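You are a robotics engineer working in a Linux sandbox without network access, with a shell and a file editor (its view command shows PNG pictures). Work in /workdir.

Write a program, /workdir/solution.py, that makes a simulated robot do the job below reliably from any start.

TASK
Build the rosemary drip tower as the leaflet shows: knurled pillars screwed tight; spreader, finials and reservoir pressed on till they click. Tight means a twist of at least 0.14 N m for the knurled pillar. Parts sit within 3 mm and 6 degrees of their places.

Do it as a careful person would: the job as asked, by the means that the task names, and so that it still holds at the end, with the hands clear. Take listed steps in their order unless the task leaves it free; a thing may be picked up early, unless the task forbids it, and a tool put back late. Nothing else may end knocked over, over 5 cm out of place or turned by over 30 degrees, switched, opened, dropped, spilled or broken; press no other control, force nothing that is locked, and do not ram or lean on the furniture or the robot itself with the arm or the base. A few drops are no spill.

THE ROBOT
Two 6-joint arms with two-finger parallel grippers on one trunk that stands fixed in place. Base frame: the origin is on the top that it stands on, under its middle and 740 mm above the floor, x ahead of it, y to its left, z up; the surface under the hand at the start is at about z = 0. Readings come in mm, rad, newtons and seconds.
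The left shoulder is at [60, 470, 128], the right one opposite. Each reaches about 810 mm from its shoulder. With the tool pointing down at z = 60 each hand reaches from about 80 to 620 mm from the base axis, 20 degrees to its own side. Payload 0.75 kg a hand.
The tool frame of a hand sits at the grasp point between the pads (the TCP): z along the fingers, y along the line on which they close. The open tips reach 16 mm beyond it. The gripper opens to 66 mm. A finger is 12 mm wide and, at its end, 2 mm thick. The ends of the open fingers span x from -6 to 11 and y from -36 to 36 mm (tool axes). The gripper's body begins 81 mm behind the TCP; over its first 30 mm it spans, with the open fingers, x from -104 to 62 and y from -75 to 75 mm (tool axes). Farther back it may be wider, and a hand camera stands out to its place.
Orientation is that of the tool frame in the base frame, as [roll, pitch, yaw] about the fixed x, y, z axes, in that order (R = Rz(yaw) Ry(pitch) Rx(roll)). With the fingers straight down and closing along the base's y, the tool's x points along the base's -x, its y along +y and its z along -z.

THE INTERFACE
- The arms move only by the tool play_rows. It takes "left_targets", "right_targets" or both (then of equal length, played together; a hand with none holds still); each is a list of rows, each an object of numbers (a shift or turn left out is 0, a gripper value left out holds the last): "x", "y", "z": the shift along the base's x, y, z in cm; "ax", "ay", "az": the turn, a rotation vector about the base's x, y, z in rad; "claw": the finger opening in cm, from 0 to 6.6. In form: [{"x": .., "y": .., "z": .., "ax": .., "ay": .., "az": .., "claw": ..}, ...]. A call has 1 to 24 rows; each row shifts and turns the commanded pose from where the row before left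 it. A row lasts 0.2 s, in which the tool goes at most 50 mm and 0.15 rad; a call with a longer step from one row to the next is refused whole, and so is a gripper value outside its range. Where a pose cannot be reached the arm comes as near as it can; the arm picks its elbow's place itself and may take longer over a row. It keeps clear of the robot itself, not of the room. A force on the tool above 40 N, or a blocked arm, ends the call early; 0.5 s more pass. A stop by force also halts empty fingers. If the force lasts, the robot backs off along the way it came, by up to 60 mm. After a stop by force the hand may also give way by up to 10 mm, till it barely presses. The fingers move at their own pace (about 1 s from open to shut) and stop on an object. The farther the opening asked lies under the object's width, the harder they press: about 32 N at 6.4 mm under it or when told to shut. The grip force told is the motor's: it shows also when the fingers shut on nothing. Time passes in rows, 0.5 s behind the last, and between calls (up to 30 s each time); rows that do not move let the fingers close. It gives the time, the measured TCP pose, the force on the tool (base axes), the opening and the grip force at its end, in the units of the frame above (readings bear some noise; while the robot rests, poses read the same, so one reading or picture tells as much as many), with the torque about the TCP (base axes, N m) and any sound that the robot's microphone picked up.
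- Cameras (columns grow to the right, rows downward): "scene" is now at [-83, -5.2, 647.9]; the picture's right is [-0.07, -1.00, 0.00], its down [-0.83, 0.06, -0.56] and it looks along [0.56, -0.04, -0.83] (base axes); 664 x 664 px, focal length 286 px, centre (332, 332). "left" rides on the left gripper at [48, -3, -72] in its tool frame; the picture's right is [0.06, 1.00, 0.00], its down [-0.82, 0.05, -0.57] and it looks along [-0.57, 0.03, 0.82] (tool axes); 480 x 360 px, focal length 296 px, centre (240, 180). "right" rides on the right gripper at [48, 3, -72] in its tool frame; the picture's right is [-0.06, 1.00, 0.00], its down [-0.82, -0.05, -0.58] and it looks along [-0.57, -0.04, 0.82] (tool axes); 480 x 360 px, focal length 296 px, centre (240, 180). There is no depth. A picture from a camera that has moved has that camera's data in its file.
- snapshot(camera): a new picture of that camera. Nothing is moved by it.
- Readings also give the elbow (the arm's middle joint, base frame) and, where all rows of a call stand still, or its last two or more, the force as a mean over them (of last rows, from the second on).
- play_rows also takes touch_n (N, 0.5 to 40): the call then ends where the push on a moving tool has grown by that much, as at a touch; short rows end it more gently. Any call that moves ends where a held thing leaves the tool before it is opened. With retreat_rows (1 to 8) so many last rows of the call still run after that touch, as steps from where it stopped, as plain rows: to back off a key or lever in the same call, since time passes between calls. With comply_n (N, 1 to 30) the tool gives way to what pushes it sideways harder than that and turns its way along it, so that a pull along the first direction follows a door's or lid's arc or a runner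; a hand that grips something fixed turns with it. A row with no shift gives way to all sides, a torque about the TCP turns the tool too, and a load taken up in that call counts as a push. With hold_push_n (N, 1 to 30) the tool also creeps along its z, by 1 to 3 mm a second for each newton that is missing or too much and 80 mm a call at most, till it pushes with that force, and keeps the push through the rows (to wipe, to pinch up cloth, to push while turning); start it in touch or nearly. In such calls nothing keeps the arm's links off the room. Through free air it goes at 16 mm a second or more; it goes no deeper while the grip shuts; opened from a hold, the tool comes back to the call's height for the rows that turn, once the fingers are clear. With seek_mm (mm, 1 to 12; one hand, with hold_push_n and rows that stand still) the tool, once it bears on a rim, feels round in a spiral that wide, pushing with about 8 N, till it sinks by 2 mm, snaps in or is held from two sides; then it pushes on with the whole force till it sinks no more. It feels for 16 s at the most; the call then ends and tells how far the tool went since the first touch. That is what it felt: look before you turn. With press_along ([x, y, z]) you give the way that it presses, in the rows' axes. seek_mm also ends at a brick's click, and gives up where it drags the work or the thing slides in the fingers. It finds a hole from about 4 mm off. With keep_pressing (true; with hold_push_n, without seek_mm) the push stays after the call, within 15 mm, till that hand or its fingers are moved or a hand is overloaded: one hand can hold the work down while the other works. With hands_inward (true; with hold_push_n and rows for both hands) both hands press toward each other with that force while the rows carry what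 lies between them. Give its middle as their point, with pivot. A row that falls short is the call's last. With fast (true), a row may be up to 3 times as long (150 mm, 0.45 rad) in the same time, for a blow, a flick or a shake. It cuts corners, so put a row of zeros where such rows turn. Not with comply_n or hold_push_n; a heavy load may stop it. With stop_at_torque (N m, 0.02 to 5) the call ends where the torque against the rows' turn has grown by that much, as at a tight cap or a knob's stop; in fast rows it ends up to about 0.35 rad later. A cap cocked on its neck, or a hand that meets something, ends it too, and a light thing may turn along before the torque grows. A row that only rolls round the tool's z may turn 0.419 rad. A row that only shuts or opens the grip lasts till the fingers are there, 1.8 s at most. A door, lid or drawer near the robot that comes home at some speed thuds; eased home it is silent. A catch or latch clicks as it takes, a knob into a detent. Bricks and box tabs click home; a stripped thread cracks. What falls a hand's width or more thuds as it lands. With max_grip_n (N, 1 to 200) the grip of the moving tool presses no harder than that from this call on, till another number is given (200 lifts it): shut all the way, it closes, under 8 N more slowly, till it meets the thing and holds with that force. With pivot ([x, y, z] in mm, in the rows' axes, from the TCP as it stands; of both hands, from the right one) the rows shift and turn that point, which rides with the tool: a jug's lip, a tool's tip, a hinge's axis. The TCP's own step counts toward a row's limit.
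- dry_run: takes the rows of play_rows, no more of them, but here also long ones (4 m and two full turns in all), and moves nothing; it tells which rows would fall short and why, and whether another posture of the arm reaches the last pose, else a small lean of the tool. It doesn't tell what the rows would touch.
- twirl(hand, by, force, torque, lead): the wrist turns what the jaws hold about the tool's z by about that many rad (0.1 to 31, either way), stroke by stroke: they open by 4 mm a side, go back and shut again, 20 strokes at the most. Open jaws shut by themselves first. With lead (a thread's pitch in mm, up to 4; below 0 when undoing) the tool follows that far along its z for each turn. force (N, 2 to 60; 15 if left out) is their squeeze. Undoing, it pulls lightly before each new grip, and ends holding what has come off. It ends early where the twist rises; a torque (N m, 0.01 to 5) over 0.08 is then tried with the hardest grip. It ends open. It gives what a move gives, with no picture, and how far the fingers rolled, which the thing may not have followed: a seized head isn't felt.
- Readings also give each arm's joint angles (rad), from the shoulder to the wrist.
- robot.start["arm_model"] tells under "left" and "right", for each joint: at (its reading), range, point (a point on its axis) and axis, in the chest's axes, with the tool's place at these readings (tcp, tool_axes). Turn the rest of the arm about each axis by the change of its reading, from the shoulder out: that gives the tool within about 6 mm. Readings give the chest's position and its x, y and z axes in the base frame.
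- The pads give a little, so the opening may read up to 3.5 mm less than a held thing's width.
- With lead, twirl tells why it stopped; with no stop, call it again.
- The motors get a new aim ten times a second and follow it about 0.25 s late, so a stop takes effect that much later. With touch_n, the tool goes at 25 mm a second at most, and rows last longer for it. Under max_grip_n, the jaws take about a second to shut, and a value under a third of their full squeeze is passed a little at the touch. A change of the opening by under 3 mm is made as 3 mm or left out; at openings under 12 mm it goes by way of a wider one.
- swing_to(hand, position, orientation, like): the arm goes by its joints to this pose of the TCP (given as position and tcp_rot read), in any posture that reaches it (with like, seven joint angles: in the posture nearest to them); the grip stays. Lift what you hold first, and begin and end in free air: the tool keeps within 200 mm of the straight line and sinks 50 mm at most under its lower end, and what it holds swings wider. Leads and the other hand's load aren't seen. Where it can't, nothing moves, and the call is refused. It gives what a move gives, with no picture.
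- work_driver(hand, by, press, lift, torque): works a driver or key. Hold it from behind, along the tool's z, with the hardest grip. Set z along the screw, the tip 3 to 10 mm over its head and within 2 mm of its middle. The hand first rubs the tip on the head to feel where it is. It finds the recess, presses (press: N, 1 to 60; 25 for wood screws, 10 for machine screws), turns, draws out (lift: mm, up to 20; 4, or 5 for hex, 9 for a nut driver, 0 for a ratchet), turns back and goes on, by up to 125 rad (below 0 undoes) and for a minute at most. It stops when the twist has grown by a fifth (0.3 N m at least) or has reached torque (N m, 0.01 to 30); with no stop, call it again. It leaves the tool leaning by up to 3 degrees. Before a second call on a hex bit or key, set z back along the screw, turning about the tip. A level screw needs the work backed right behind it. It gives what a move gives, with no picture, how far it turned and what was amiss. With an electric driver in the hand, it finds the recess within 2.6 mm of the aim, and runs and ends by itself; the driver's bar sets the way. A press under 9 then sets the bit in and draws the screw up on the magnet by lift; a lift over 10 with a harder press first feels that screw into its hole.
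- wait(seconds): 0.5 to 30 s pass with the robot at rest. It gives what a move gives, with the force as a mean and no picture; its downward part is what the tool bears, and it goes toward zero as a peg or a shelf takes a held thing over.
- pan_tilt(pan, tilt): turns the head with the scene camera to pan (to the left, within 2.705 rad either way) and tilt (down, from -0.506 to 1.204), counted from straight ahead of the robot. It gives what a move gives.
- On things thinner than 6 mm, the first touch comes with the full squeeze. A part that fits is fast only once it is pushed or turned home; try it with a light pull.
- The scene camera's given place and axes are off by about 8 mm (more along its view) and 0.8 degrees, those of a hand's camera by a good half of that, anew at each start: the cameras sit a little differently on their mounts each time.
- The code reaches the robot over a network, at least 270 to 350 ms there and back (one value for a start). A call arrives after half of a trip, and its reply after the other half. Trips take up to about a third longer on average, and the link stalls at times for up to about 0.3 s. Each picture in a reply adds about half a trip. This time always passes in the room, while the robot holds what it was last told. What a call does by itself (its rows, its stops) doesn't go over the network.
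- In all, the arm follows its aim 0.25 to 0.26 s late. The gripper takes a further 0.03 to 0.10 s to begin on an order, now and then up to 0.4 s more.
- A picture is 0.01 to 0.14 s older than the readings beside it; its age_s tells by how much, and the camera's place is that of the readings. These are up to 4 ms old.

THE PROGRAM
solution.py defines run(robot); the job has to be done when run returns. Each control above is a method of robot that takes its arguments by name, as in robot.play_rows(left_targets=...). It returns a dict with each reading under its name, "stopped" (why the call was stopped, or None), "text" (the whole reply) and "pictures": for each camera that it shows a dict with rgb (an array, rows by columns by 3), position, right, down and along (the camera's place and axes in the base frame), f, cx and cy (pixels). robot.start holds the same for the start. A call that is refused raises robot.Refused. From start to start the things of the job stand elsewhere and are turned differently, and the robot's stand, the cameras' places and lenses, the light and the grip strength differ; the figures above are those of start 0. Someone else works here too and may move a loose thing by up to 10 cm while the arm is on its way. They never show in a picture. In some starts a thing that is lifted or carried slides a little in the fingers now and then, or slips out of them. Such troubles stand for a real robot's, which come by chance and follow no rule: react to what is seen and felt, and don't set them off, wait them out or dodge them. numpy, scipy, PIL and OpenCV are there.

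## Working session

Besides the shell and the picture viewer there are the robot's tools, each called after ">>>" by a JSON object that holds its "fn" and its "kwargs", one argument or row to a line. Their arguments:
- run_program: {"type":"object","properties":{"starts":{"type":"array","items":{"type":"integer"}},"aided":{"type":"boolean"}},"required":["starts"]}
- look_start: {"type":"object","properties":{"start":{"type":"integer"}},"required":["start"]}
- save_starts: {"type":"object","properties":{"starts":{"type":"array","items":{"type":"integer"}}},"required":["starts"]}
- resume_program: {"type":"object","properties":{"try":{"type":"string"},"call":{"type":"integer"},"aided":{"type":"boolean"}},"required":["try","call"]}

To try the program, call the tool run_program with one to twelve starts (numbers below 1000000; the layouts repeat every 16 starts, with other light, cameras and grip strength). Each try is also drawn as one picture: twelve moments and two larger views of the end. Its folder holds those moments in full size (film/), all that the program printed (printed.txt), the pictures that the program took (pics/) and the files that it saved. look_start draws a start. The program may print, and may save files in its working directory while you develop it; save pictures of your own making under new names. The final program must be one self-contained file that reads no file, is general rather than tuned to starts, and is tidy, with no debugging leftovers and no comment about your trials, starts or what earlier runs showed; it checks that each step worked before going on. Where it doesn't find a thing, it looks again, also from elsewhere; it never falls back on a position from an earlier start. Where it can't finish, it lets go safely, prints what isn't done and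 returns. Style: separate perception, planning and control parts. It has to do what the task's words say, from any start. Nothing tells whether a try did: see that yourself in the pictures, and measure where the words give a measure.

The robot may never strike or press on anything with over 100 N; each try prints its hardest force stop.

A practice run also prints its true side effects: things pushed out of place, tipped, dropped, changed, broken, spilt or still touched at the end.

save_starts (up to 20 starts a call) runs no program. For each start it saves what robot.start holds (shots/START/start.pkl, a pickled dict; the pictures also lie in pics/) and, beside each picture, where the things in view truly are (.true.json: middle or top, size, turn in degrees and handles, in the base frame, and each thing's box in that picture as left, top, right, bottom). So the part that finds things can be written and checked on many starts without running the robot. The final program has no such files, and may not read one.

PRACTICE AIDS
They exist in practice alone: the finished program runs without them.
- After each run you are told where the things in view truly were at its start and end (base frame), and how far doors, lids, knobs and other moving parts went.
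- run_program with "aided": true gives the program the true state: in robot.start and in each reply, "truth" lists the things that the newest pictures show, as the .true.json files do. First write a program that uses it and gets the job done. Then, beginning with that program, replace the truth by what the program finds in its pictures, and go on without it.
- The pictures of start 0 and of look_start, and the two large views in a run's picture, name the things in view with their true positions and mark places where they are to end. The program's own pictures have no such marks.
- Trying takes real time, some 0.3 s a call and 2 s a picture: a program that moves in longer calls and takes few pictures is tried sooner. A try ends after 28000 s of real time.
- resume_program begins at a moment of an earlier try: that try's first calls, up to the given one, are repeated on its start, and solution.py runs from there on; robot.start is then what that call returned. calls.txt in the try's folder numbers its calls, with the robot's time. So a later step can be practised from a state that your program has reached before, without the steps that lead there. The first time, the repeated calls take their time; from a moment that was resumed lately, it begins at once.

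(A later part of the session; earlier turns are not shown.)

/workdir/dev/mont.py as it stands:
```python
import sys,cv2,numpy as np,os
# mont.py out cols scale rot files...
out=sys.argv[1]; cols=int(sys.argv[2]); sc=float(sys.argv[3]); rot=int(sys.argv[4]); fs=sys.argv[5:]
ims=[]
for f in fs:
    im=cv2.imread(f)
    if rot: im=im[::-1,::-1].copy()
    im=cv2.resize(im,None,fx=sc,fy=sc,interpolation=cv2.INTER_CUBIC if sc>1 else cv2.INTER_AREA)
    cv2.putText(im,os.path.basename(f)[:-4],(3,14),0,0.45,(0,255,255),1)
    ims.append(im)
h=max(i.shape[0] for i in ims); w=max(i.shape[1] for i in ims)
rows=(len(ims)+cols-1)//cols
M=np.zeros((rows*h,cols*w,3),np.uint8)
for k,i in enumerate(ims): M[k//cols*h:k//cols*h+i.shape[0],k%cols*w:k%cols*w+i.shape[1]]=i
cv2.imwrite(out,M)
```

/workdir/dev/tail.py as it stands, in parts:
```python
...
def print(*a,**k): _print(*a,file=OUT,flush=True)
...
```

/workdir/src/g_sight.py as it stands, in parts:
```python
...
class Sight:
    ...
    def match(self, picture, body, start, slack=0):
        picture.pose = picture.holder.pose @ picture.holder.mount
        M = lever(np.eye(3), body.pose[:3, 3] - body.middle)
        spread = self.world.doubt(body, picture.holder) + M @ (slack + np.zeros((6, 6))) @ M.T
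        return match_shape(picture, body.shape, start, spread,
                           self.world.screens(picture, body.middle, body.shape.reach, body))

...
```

```bash
cd /workdir; for s in 70 71 72 73 74 75; do echo "=== $s"; grep -E "^Trying|inspect|dropped at|nowhere|Giving|stays|left out" runs/048_start$s/out.txt | cut -c1-150 | uniq | head -$([ $s = 73 ] && echo 70 || echo 14); done
```

```text
=== 70
   inspect stopper [ 447.1 -293.5   41.3] [ 446.  -293.7   40.4] 0 0.74
Trying DROP ('saucer', 0)
   dropped at [ 279.4 -129.2  130.2]
Trying again: left.
   inspect saucer [ 251.3 -215.8    6.4] [ 251.2 -215.8    6.6] 0 0.71
Trying DROP ('knurled pillar', 0)
   dropped at [423.2 292.2 259.4]
Trying again: left.
   inspect knurled pillar [477.4 266.1  14.7] [477.7 266.   14.9] 94 0.70
Trying DROP ('dark shelf', 0)
   dropped at [380.6   5.4 140.1]
Trying again: left.
   inspect dark shelf [394.1  12.2  16.1] [394.2  12.4  16. ] 0 0.78
Trying DROP ('filter', 0)
=== 71
A view is left out: there is no room for the camera.
   inspect lid [ 103.2 -298.6    7.6] [ 103.2 -298.7    7. ] 0 0.58
   inspect finial [238.8 399.9   8.1] [238.3 399.    9.5] 90 0.75
Trying DROP ('beaker', 0)
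   dropped at [191.   59.8 107.5]
Trying again: left.
   inspect beaker [ 194.4 -100.9   23.3] [194.4 -97.5  23.2] 90 0.76
Trying again: no beaker can be reached.
   inspect beaker [194.3 -98.   24.4] [194.4 -97.4  23.2] 90 0.76
Trying again: no beaker can be reached.
   inspect beaker [194.4 -97.8  24.2] [194.4 -97.4  23.1] 90 0.76
Trying again: no beaker can be reached.
   inspect beaker [194.3 -97.8  24.1] [194.4 -97.5  23.1] 90 0.76
Trying again: no beaker can be reached.
=== 72
Trying DROP ('saucer', 0)
   dropped at [ 461.6 -233.5  165.4]
Trying again: left.
   inspect saucer [ 486.1 -309.8    6.3] [ 486.  -309.8    6.4] 0 0.58
Trying again: no saucer can be reached.
   inspect saucer [ 485.8 -309.9    6.7] [ 486.  -309.8    6.4] 0 0.60
Trying again: no saucer can be reached.
   inspect saucer [ 485.9 -309.9    6.7] [ 486.1 -309.7    6.2] 0 0.60
Trying again: no saucer can be reached.
   inspect saucer [ 485.8 -309.8    6.7] [ 486.  -309.6    6. ] 0 0.58
Trying again: no saucer can be reached.
   inspect saucer [ 485.8 -309.6    6.7] [ 486.1 -309.6    6.1] 0 0.60
Trying again: no saucer can be reached.
   inspect saucer [ 485.8 -309.7    6.7] [ 485.9 -309.7    6.6] 0 0.60
=== 73
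Trying DROP ('beaker', 0)
   dropped at [295.6   0.6 108.2]
Trying again: left.
A view is left out: there is no room for the camera.
   inspect beaker [166.6 -18.5  25.9] [167.3 -18.5  24. ] 91 0.74
   inspect knurled pillar [428.5 234.1  55.7] [423.2 227.1  63.1] 0 0.69
Trying DROP ('knurled pillar', 1)
   dropped at [419.7 211.7 257.9]
Trying again: left.
   inspect knurled pillar [486.2 190.5  14.5] [486.4 190.4  14.3] 94 0.71
Trying again: the knurled pillar had to be moved first.
A view is left out: there is no room for the camera.
   inspect knurled pillar [120.8  -1.4  13.7] [113.7  -9.1  15.3] 86 0.72 [142.2 -35.5  15.7] 87 0.32
Trying again: the knurled pillar is not where it should be.
Trying again: stopped in row 1 (right hand): the held thing left the tool; the commanded pose is now the measured one.
A view is left out: there is no room for the camera.
   inspect knurled pillar [114.7  -1.4  11.7] [145.3 -29.   16.9] 89 0.31
A view is left out: there is no room for the camera.
   inspect knurled pillar [115.   -0.9  14. ] [145.3 -29.7  17.8] 88 0.36
A view is left out: there is no room for the camera.
   inspect knurled pillar [95.2 30.6 19.2] [92.6 25.6 16.3] 91 0.25
A view is left out: there is no room for the camera.
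   inspect knurled pillar [115.2  -1.5  12.7] [143.3 -31.4  16.6] 87 0.36
A view is left out: there is no room for the camera.
   inspect knurled pillar [90.8 25.5 19.1] [97.  26.5 23.2] 109 0.26
The knurled pillar is nowhere to be seen.
Trying again: no knurled pillar can be found.
A view is left out: there is no room for the camera.
   inspect knurled pillar [115.6   0.    8.9] [119.    1.8  20.6] 105 0.61
Trying again: the knurled pillar is not where it should be.
A view is left out: there is no room for the camera.
   inspect knurled pillar [118.5   1.3  19.7] [116.   -0.3  14. ] 83 0.74
Trying DROP ('dark shelf', 0)
   dropped at [296.2  -1.1 179.1]
Trying again: left.
   inspect dark shelf [352.7  53.4  23.2] [352.6  53.5  23.7] 16 0.77
Trying DROP ('chamber', 0)
   dropped at [ 520.  -268.2  201.7]
Trying again: left.
   inspect chamber [ 522.2 -265.8   30.2] [ 522.2 -265.7   30.2] 0 0.76
Trying again: the filter is not where it should be.
   inspect filter [120.1 118.5  49. ] [130.9 120.9  40.1] 0 0.31
   inspect filter [185.2  63.7  10.6]
A view is left out: there is no room for the camera.
   inspect filter [57.9 61.2  7.6]
A view is left out: there is no room for the camera.
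   inspect filter [79.  42.   7.3]
A view is left out: there is no room for the camera.
   inspect filter [ 583.8 -197.4   20. ]
   inspect filter [112.8 111.7  40.4]
A view is left out: there is no room for the camera.
   inspect filter [533.6  27.1   4.9]
   inspect filter [122.3 117.7  41.4] [113.5 118.4  43.7] 0 0.31
The filter is nowhere to be seen.
Trying again: no filter can be found.
   inspect filter [187.8  65.   10.2]
A view is left out: there is no room for the camera.
   inspect filter [57.5 61.6  7. ]
A view is left out: there is no room for the camera.
   inspect filter [79.7 40.3  6.9]
A view is left out: there is no room for the camera.
   inspect filter [96.8 90.3  8.3] [122.3 104.7  30.5] 0 0.35
   inspect filter [595.3 655.7  14.3]
A view is left out: there is no room for the camera.
   inspect filter [527.7  53.5  12.5]
   inspect filter [122.3 117.5  42.7] [129.9 121.3  41.2] 0 0.31
A view is left out: there is no room for the camera.
   inspect filter [571.  171.4   7.4] [568.8 122.9  15.5] 104 0.30 [568.5 165.4  14. ] 98 0.26
The filter is nowhere to be seen.
Trying again: no filter can be found.
=== 74
Trying DROP ('saucer', 0)
   dropped at [149.7 -62.   71. ]
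Trying again: left.
A view is left out: there is no room for the camera.
   inspect saucer [ 100.2 -130.4    6.7] [ 100.3 -130.4    6.4] 0 0.76
Trying DROP ('knurled pillar', 0)
   dropped at [412.6 176.2 239.2]
Trying again: left.
   inspect knurled pillar [406.7 316.1  20.7] [407.1 316.3  20.3] 86 0.74 [405.3 281.6  19.6] 89 0.39
Trying again: stopped in row 6 (left hand): the held thing left the tool; the commanded pose is now the measured one.
   inspect dark shelf [384.3  17.8  15.6] [384.2  17.9  15.7] 0 0.82
Trying DROP ('dark shelf', 0)
   dropped at [335.7 -55.  175.9]
Trying again: left.
=== 75
A view is left out: there is no room for the camera.
   inspect knurled pillar [422.8 296.8  63.1] [423.  296.5  62.8] 0 0.59
   inspect filter [ 119.4 -145.    35.1] [ 119.4 -144.4   34.9] 0 0.64
Trying DROP ('beaker', 0)
   dropped at [ 258.6 -130.2  122.6]
Trying again: left.
   inspect beaker [ 266.1 -185.1   24.7] [ 265.8 -184.8   25.1] 0 0.82
Trying DROP ('knurled pillar', 1)
   dropped at [433.  293.9 216. ]
Trying again: left.
   inspect knurled pillar [422.6 296.5  62.8] [422.3 296.6  63. ] 0 0.61
Trying DROP ('dark shelf', 0)
   dropped at [358.   27.2 166.9]
Trying again: left.
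```

```bash
cd /workdir; n=$(grep -n "== chamber" runs/048_start73/out.txt | cut -d: -f1); sed -n "$n,$((n+60))p" runs/048_start73/out.txt | cut -c1-200
```

```text
== chamber 0 call 726 cpu 129
    look 728 0.62/0.65 err [0. 0. 0.] tilt 0/0 z 0.0 dar80 knu62 pal80 knu61 bea75 sau64 spr72
chamber right 12 cost 2.5 True
    look 731 0.73/1.00 err [ 0.7 -0.8 -0.1] tilt 0/0 z 0.0 res81 fil70
    look 733 0.71/1.00 err [ 0.7 -0.8 -0.1] tilt 0/0 z 0.0 fil67
  width 49.9 52.2 [-0.   0.5 -0.8] 32.0
    look 740 0.66/0.77 err [ 0.9 -0.3 -0.6] tilt 0/0 z 33.0 fil60
Trying DROP ('chamber', 0)
  place cost 2.9 [ 1.   0.5  1.2  0.2  1.3 -0.6]
   drop row 5
   dropped at [ 520.  -268.2  201.7]
Trying again: left.
   inspect chamber [ 522.2 -265.8   30.2] [ 522.2 -265.7   30.2] 0 0.76
chamber right 24 cost 3.8 True
    look 762 0.73/1.00 err [ 0.8 -1.   0.1] tilt 0/0 z 0.0 res72 fil67
    look 764 0.73/1.00 err [ 0.8 -1.   0. ] tilt 0/0 z 0.0 res83 fil67
  width 51.0 52.2 [ 0.5 -0.1  0.8] 31.7
    look 771 0.67/0.82 err [ 0.7 -0.8 -0.1] tilt 0/0 z 33.0 
  place cost 2.4 [ 1.   0.4  1.4  0.3  1.1 -0.7]
    look 773 0.63/0.82 err [ 0.9 -0.5 -0.5] tilt 0/0 z 147.0 dar69 bas76 knu15 pla80 fin74
    look 776 0.62/0.82 err [ 0.6 -0.2 -0.4] tilt 0/1 z 112.0 dar77 bea87 pla76
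      lower -1.4,0.2,22.3/0 -1.0,-0.1,17.9/-1 -1.1,1.2,17.5/-0 -0.5,0.9,15.3/-1 -0.6,0.6,13.0/-1 -0.5,0.6,12.5/-0 -0.3,-0.1,9.2/-1 -1.0,0.3,5.9/-2 -0.3,1.2,4.5/-1 -0.5,1.0,3.3/-1 -0.4,0.8,2.1/-1 -0.2,
    tap [0. 0.] [-0.2  0.6  0.5]
    look 801 0.72/0.75 err [-0.1  0.1 -0.3] tilt 0/0 z 84.0 dar74 bas73 pal84 knu77 pla77
  seated [ 0.7  0.8 -0.4] 0.4
== filter 0 call 801 cpu 136
    look 803 0.59/0.65 err [0. 0. 0.] tilt 0/0 z 0.0 dar77 knu65 pal78 cha71 knu65 bea74 sau59
filter right 33 cost 5.2 True
    look 806 0.56/0.63 err [ 0.9 -1.4  0.4] tilt 0/0 z 0.0 
    look 808 0.57/0.70 err [ 0.8 -1.4  0.4] tilt 0/0 z 0.0 
  width 7.0 8 [-0.3  1.7  0.4] 32.0
    look 816 0.65/0.57 err [ 1.1 -0.7 -0.4] tilt 0/0 z 33.0 
  place cost 2.6 [1.1 0.2 1.6 0.  0.8 0. ]
    look 818 0.65/0.57 err [1.  0.6 0.8] tilt 1/1 z 175.0 dar71 pal92 knu78 pla79 pla83 bas82 fin6
    look 821 0.39/0.56 err [ 1.2 -0.2  0.5] tilt 0/0 z 128.0 dar74 cha68 pal92 knu67 pla83 pla88 bas76
      lower 0.5,-0.7,24.1/0 -0.4,-0.1,23.3/1 -0.2,-0.9,21.7/1 -0.4,-0.0,20.2/1 -0.1,0.8,19.3/1 -0.4,0.0,18.0/1 -0.4,-0.3,16.3/1 -0.1,-0.3,13.3/1 -0.1,-0.4,13.1/2 -0.2,-0.5,12.9/2 -0.5,-0.6,10.7/2 -0.5
    tap [0. 0.] [-0.6 -1.5  2.3]
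    look 846 0.18/0.17 err [1.4 0.5 0.9] tilt 0/0 z 98.0 dar65 cha67 pal92
Trying again: the filter is not where it should be.
      lower -0.4,-0.4,15.9/-0 -0.5,-0.5,15.9/0 -0.7,-1.7,15.4/1 -0.4,-1.3,15.3/2 0.6,0.7,15.4/3 0.1,-1.0,15.1/3 0.1,-1.0,15.1/4 0.4,-1.5,15.1/4
   inspect filter [120.1 118.5  49. ] [130.9 120.9  40.1] 0 0.31
   inspect filter [185.2  63.7  10.6]
A view is left out: there is no room for the camera.
A view is left out: there is no room for the camera.
A view is left out: there is no room for the camera.
   inspect filter [57.9 61.2  7.6]
A view is left out: there is no room for the camera.
A view is left out: there is no room for the camera.
   inspect filter [79.  42.   7.3]
A view is left out: there is no room for the camera.
   inspect filter [ 583.8 -197.4   20. ]
   inspect filter [112.8 111.7  40.4]
A view is left out: there is no room for the camera.
A view is left out: there is no room for the camera.
A view is left out: there is no room for the camera.
   inspect filter [533.6  27.1   4.9]
   inspect filter [122.3 117.7  41.4] [113.5 118.4  43.7] 0 0.31
The filter is nowhere to be seen.
Trying again: no filter can be found.
   inspect filter [187.8  65.   10.2]
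A view is left out: there is no room for the camera.
```

```bash
cd /workdir; a=$(ls runs/048_start71/pics | grep png | sort -n | tail -5 | head -3); b=$(ls runs/048_start72/pics | grep png | sort -n | tail -5 | head -3); python dev/mont.py /tmp/m.jpg 3 1 1 $(for f in $a; do echo runs/048_start71/pics/$f; done) $(for f in $b; do echo runs/048_start72/pics/$f; done)
```

```text
(no output)
```

View /tmp/m.jpg

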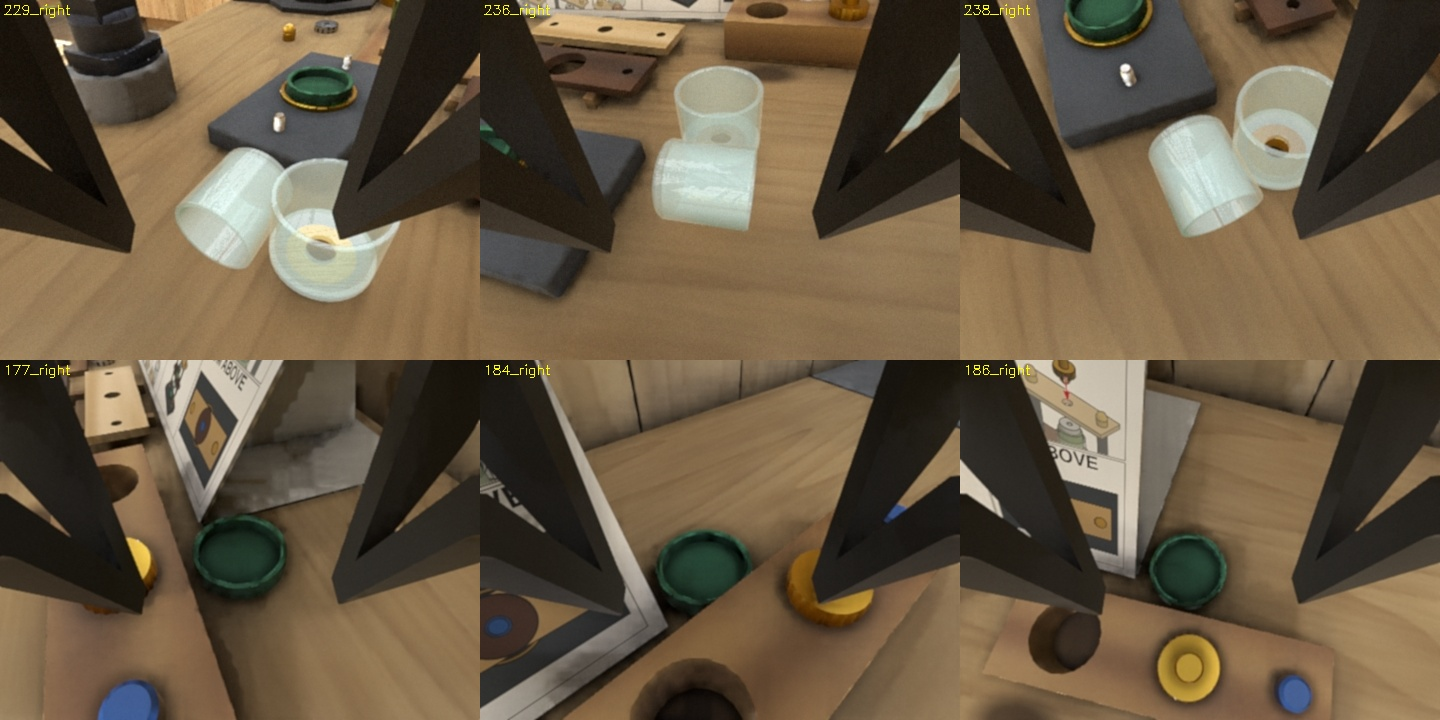

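```bash
cd /workdir; cat > /tmp/t1.py <<'E'
import glob,re,collections
D=collections.defaultdict(list); S=collections.defaultdict(list)
for f in sorted(glob.glob('/workdir/runs/0[234]*/out.txt')):
    if f.split('/')[3]<'026': continue
    kind=None; seq=[]
    for l in open(f):
        if l.startswith('== '): kind=re.match(r'== ([a-z ]+) \d',l)[1]
        m=re.match(r'\s+tap \[.*?\] \[\s*(\S+)\s+(\S+)\s+(\S+?)\s*\]',l)
        if m: seq.append(float(m[3]))
        if seq and (l.startswith(('Trying','== ')) or 'seated' in l):
            S[kind].append(len(seq))
            if any(1.8<=z<6 for z in seq) and kind not in('basket','stopper'): D[kind].append('>'.join('%.1f'%z for z in seq[-4:])+('!' if l.startswith('Trying') else ''))
            seq=[]
for k in S: print(k,len(S[k]),'mean taps %.1f max %d'%(sum(S[k])/len(S[k]),max(S[k])),' '.join(D[k][:14]),len(D[k]))
E
python /tmp/t1.py; cat dev/tr.py | head -20; grep -nE "^Trying|^==|tower " runs/048_start74/out.txt | cut -c1-130 | head -30
```

```text
saucer 65 mean taps 1.0 max 1  0
beaker 62 mean taps 1.0 max 2  0
knurled pillar 125 mean taps 1.1 max 4 3.2 5.3>8.5>-0.6 2.8>3.0>3.0>0.2 9.4>3.3>0.9 3.9>0.7 5
dark shelf 54 mean taps 1.2 max 6  0
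chamber 53 mean taps 2.0 max 13 24.6>25.0>5.6>1.3 1
filter 53 mean taps 1.1 max 4 2.4! 2.3! 2
basket 51 mean taps 1.0 max 2  0
spreader 51 mean taps 1.1 max 2  0
plain pillar 103 mean taps 1.0 max 2  0
pale shelf 47 mean taps 1.1 max 3  0
finial 96 mean taps 1.2 max 16 4.3! 1
nozzle 46 mean taps 1.0 max 3 2.1>2.3>2.1 1
ring 47 mean taps 1.0 max 2  0
reservoir 46 mean taps 1.1 max 2  0
lid 46 mean taps 1.0 max 2 5.0>0.2 1
stopper 46 mean taps 1.2 max 3  0
None 1 mean taps 1.0 max 1  0
# tr.py RUN a b name... : truth of things at snapshots
exec(open('/workdir/dev/lib.py').read())
LOG,_=runlog(sys.argv[1]); a,b=map(int,sys.argv[2:4]); last=None
for n,name,kw,o in LOG:
    if o.get('truth') and a<=n<=b:
        s=' '.join('%s(%d,%d,%d)%d'%(NAMES.get(t['name'],t['name'])[:4],*t['centre'],t['tilt']) for t in o['truth'] if any(k in t['name'] for k in sys.argv[4:]))
        if s!=last: print(n,s)
        last=s
1:== saucer 0 call 60 cpu 16
8:Trying DROP ('saucer', 0)
12:Trying again: left.
27:== beaker 0 call 130 cpu 21
41:== knurled pillar 0 call 166 cpu 22
48:Trying DROP ('knurled pillar', 0)
53:Trying again: left.
83:== knurled pillar 1 call 308 cpu 36
113:== dark shelf 0 call 410 cpu 39
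120:Trying again: stopped in row 6 (left hand): the held thing left the tool; the commanded pose is now the measured one.
127:Trying DROP ('dark shelf', 0)
132:Trying again: left.
146:== chamber 0 call 527 cpu 58
160:== filter 0 call 571 cpu 60
167:Trying DROP ('filter', 0)
171:Trying again: left.
185:== basket 0 call 664 cpu 63
213:== spreader 0 call 768 cpu 66
218:Trying again: the spreader is not where it should be.
226:Trying DROP ('spreader', 0)
231:Trying again: left.
261:== plain pillar 0 call 943 cpu 76
275:== plain pillar 1 call 985 cpu 78
282:Trying DROP ('plain pillar', 1)
287:Trying again: left.
297:Trying again: the plain pillar is not where it should be.
298:  tower [226.   -3.4  17. ] 0.00 [452. 372.  17.] 0.00 [ 292. -736.   17.] 0.00 [184.8  11.6  17. ] 0.32 [352. 176.  17.] 0.00
309:Trying again: something is in the hand's way.
320:Trying again: something is in the hand's way.
331:Trying again: something is in the hand's way.
```

```bash
cd /workdir; sed -n 282,345p runs/048_start74/out.txt | cut -c1-190; python dev/tr.py 048_start74 985 1150 base plain | cut -c1-150
```

```text
Trying DROP ('plain pillar', 1)
  place cost 0.0 [-1.2  0.1  1.6 -0.   1.2  0. ]
   drop row 9
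   ! 1000 [('heard', 'thud')]
   dropped at [211.6  60.3 248.3]
Trying again: left.
   inspect plain pillar [251.3  47.5  27.5] [250.7  47.9  26.8] 88 0.59
   inspect plain pillar [399.4  14.2  19.2] [412.2  13.7  22.8] 92 0.48
plain pillar left 100 cost 27.5 True
    look 1027 0.58/1.00 err [ 0.4  0.  -0.3] tilt 89/90 z 16.0 dar45 bas55 knu66 knu73
    look 1029 0.48/1.00 err [ 0.4 -0.  -0.4] tilt 89/90 z 16.0 bas54 knu67 knu68
  width 16.5 17.8 [ 0.1 -0.6  0.7] 33.2
    look 1039 0.42/0.79 err [-0.3 -0.  -0.1] tilt 90/90 z 49.0 bas50 knu67 knu73
  place cost 10.7 [-0.8  0.5  2.2 -1.8  1.6  2.6]
    look 1041 0.13/0.81 err [-24.4  37.2  46.5] tilt 1/115 z 127.0 bas4 pla12 spr15
Trying again: the plain pillar is not where it should be.
  tower [226.   -3.4  17. ] 0.00 [452. 372.  17.] 0.00 [ 292. -736.   17.] 0.00 [184.8  11.6  17. ] 0.32 [352. 176.  17.] 0.00
      lower 3.7,1.3,9.8/-0 3.6,1.0,8.1/0 3.5,0.9,7.6/1 2.7,1.6,5.7/1 2.8,0.9,5.4/1 2.3,1.2,3.0/1 2.5,1.4,1.5/1 2.4,0.8,0.9/2 2.6,0.6,-0.4/2
   inspect plain pillar [282.3  60.5  13.7] [286.  102.7  12. ] 98 0.54
plain pillar left 75 cost 22.9 True
    look 1071 0.50/0.84 err [ -0.4 -18.   -3.7] tilt 99/81 z -2.0 bas58
    look 1073 0.54/0.89 err [ -0.4 -18.1  -3.7] tilt 99/81 z -2.0 bas46
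  width 16.7 17.8 [ 0.3 -0.3 -0.1] 32.5
    look 1080 0.73/0.72 err [ -1.1 -17.8  -3.4] tilt 99/81 z 33.0 bas51
  place cost 1.5 [-0.9  0.2  2.1 -1.4  1.3  2.2]
    look 1083 0.67/0.72 err [-2.8  1.2 18.6] tilt 1/179 z 141.0 bas73 spr53
    look 1086 0.64/0.72 err [-2.3  1.4 18.8] tilt 1/180 z 130.0 bas49 spr40
Trying again: something is in the hand's way.
      lower 0.0,1.4,8.0/-1 -0.1,0.3,8.0/0 -0.2,0.0,8.0/1 -0.2,0.0,8.0/2 -0.2,-0.0,8.0/3
   inspect plain pillar [100.1 140.4  67. ] [101.6 141.3  67. ] 0 0.62
plain pillar left 12 cost 0.0 True
    look 1110 0.50/1.00 err [ 0.5  0.8 17.6] tilt 0/180 z 0.0 dar91 bas69 knu61 cha59
    look 1112 0.48/1.00 err [ 0.5  0.7 17.7] tilt 0/180 z 0.0 dar88 bas70 knu56 cha42
  width 16.3 17.8 [-0.3  0.2 -0.7] 32.9
    look 1118 0.55/0.73 err [ 0.3  1.  18.5] tilt 0/180 z 33.0 dar93 bas66
  place cost 0.0 [-1.4  0.1  1.6  0.   1.3 -0.1]
    look 1120 0.39/0.73 err [-0.6  0.2 18. ] tilt 0/180 z 139.0 dar60 bas57 knu62 cha58
    look 1123 0.34/0.74 err [ 0.4  0.3 17.9] tilt 2/180 z 130.0 dar71 bas61 knu35 cha50
Trying again: something is in the hand's way.
      lower 0.3,-2.1,10.4/1 0.3,-2.6,10.3/1 0.4,-2.7,10.3/2 0.3,-2.6,10.3/3
   inspect plain pillar [100.2 138.1  59.3] [ 99.2 138.3  66.8] 0 0.62
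plain pillar left 12 cost 0.0 True
    look 1146 0.50/1.00 err [ 0.3  0.3 17.5] tilt 0/180 z 0.0 dar73 bas62 knu64 cha61
    look 1148 0.51/1.00 err [ 0.4  0.3 17.6] tilt 0/180 z 0.0 dar83 bas61 knu60 bea63 sau72
  width 16.7 17.8 [-0.2  0.7 -2. ] 32.8
    look 1154 0.65/0.61 err [ 0.2  1.  18.4] tilt 0/179 z 33.0 dar83 bas57
  place cost 0.1 [-1.4  0.1  1.7  0.   1.2 -0.1]
    look 1156 0.49/0.61 err [-0.1  0.6 18.5] tilt 0/179 z 139.0 dar77 bas62 knu49 pla85 cha31
    look 1159 0.53/0.66 err [ 0.  -0.4 18.7] tilt 2/177 z 130.0 dar80 bas67 knu54 cha28 pla83
Trying again: something is in the hand's way.
      lower 0.4,-3.7,17.2/1 0.5,-3.5,17.2/2 0.4,-3.3,17.2/2 0.4,-3.1,17.2/3
   inspect plain pillar [100.2 137.2  66.2]
A view is left out: there is no room for the camera.
   inspect plain pillar [10.4 94.2  8.3] [10.1 94.3  8.8] 89 0.65
plain pillar left 48 cost 13.8 True
    look 1192 0.55/0.84 err [-0.7  0.5 -0.8] tilt 90/90 z -2.0 
    look 1194 0.62/0.85 err [-0.8  0.6 -0.9] tilt 90/90 z -2.0 
  width 16.3 17.8 [ 0.3 -0.   0.9] 33.2
    look 1202 0.80/0.64 err [-0.6  1.2 -0.2] tilt 76/76 z 14.0 bas48
  place cost 0.0 [-1.4 -0.2  2.1  0.1  0.6 -0.2]
    look 1205 0.77/0.75 err [-0.8  1.   0.4] tilt 2/1 z 157.0 dar47 cha63
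    look 1208 0.76/0.75 err [-0.2  1.1  0.2] tilt 0/1 z 142.0 bas81 dar60 cha57
      lower -0.2,0.1,16.1/1 -0.0,0.2,13.6/0 0.4,0.3,10.8/-0 0.5,-0.0,10.1/0 0.1,-0.1,8.7/0 0.3,0.8,6.0/0 0.2,0.0,1.5/-1 0.0,-0.1,-0.1/-1
    tap [0. 0.] [ 0.  -0.1 -0.1]
985 base(227,-2,17)0 plai(420,155,58)0 plai(252,-64,166)0
999 base(227,-2,17)0 plai(419,156,89)0 plai(252,-64,166)0
1008 base(227,-2,17)0 plai(251,50,29)90 plai(252,-64,166)0
1039 base(227,-2,17)0 plai(252,52,62)90 plai(252,-64,166)0
1041 base(186,13,17)0 plai(171,38,159)115 plai(227,-40,166)0
1042 base(186,13,17)0 plai(172,38,159)115 plai(227,-40,166)0
1064 base(186,13,17)0 plai(286,123,16)81 plai(227,-40,166)0
1080 base(186,13,17)0 plai(287,122,52)81 plai(227,-40,166)0
1083 base(186,13,17)0 plai(148,68,191)179 plai(227,-40,166)0
1086 base(186,13,17)0 plai(149,63,180)180 plai(227,-40,166)0
1103 base(186,13,17)0 plai(101,143,50)180 plai(227,-40,166)0
1118 base(186,13,17)0 plai(100,143,83)180 plai(227,-40,166)0
1120 base(186,13,17)0 plai(146,67,189)180 plai(227,-40,166)0
1123 base(186,13,17)0 plai(146,65,180)180 plai(227,-40,166)0
1139 base(186,13,17)0 plai(99,140,50)180 plai(227,-40,166)0
```

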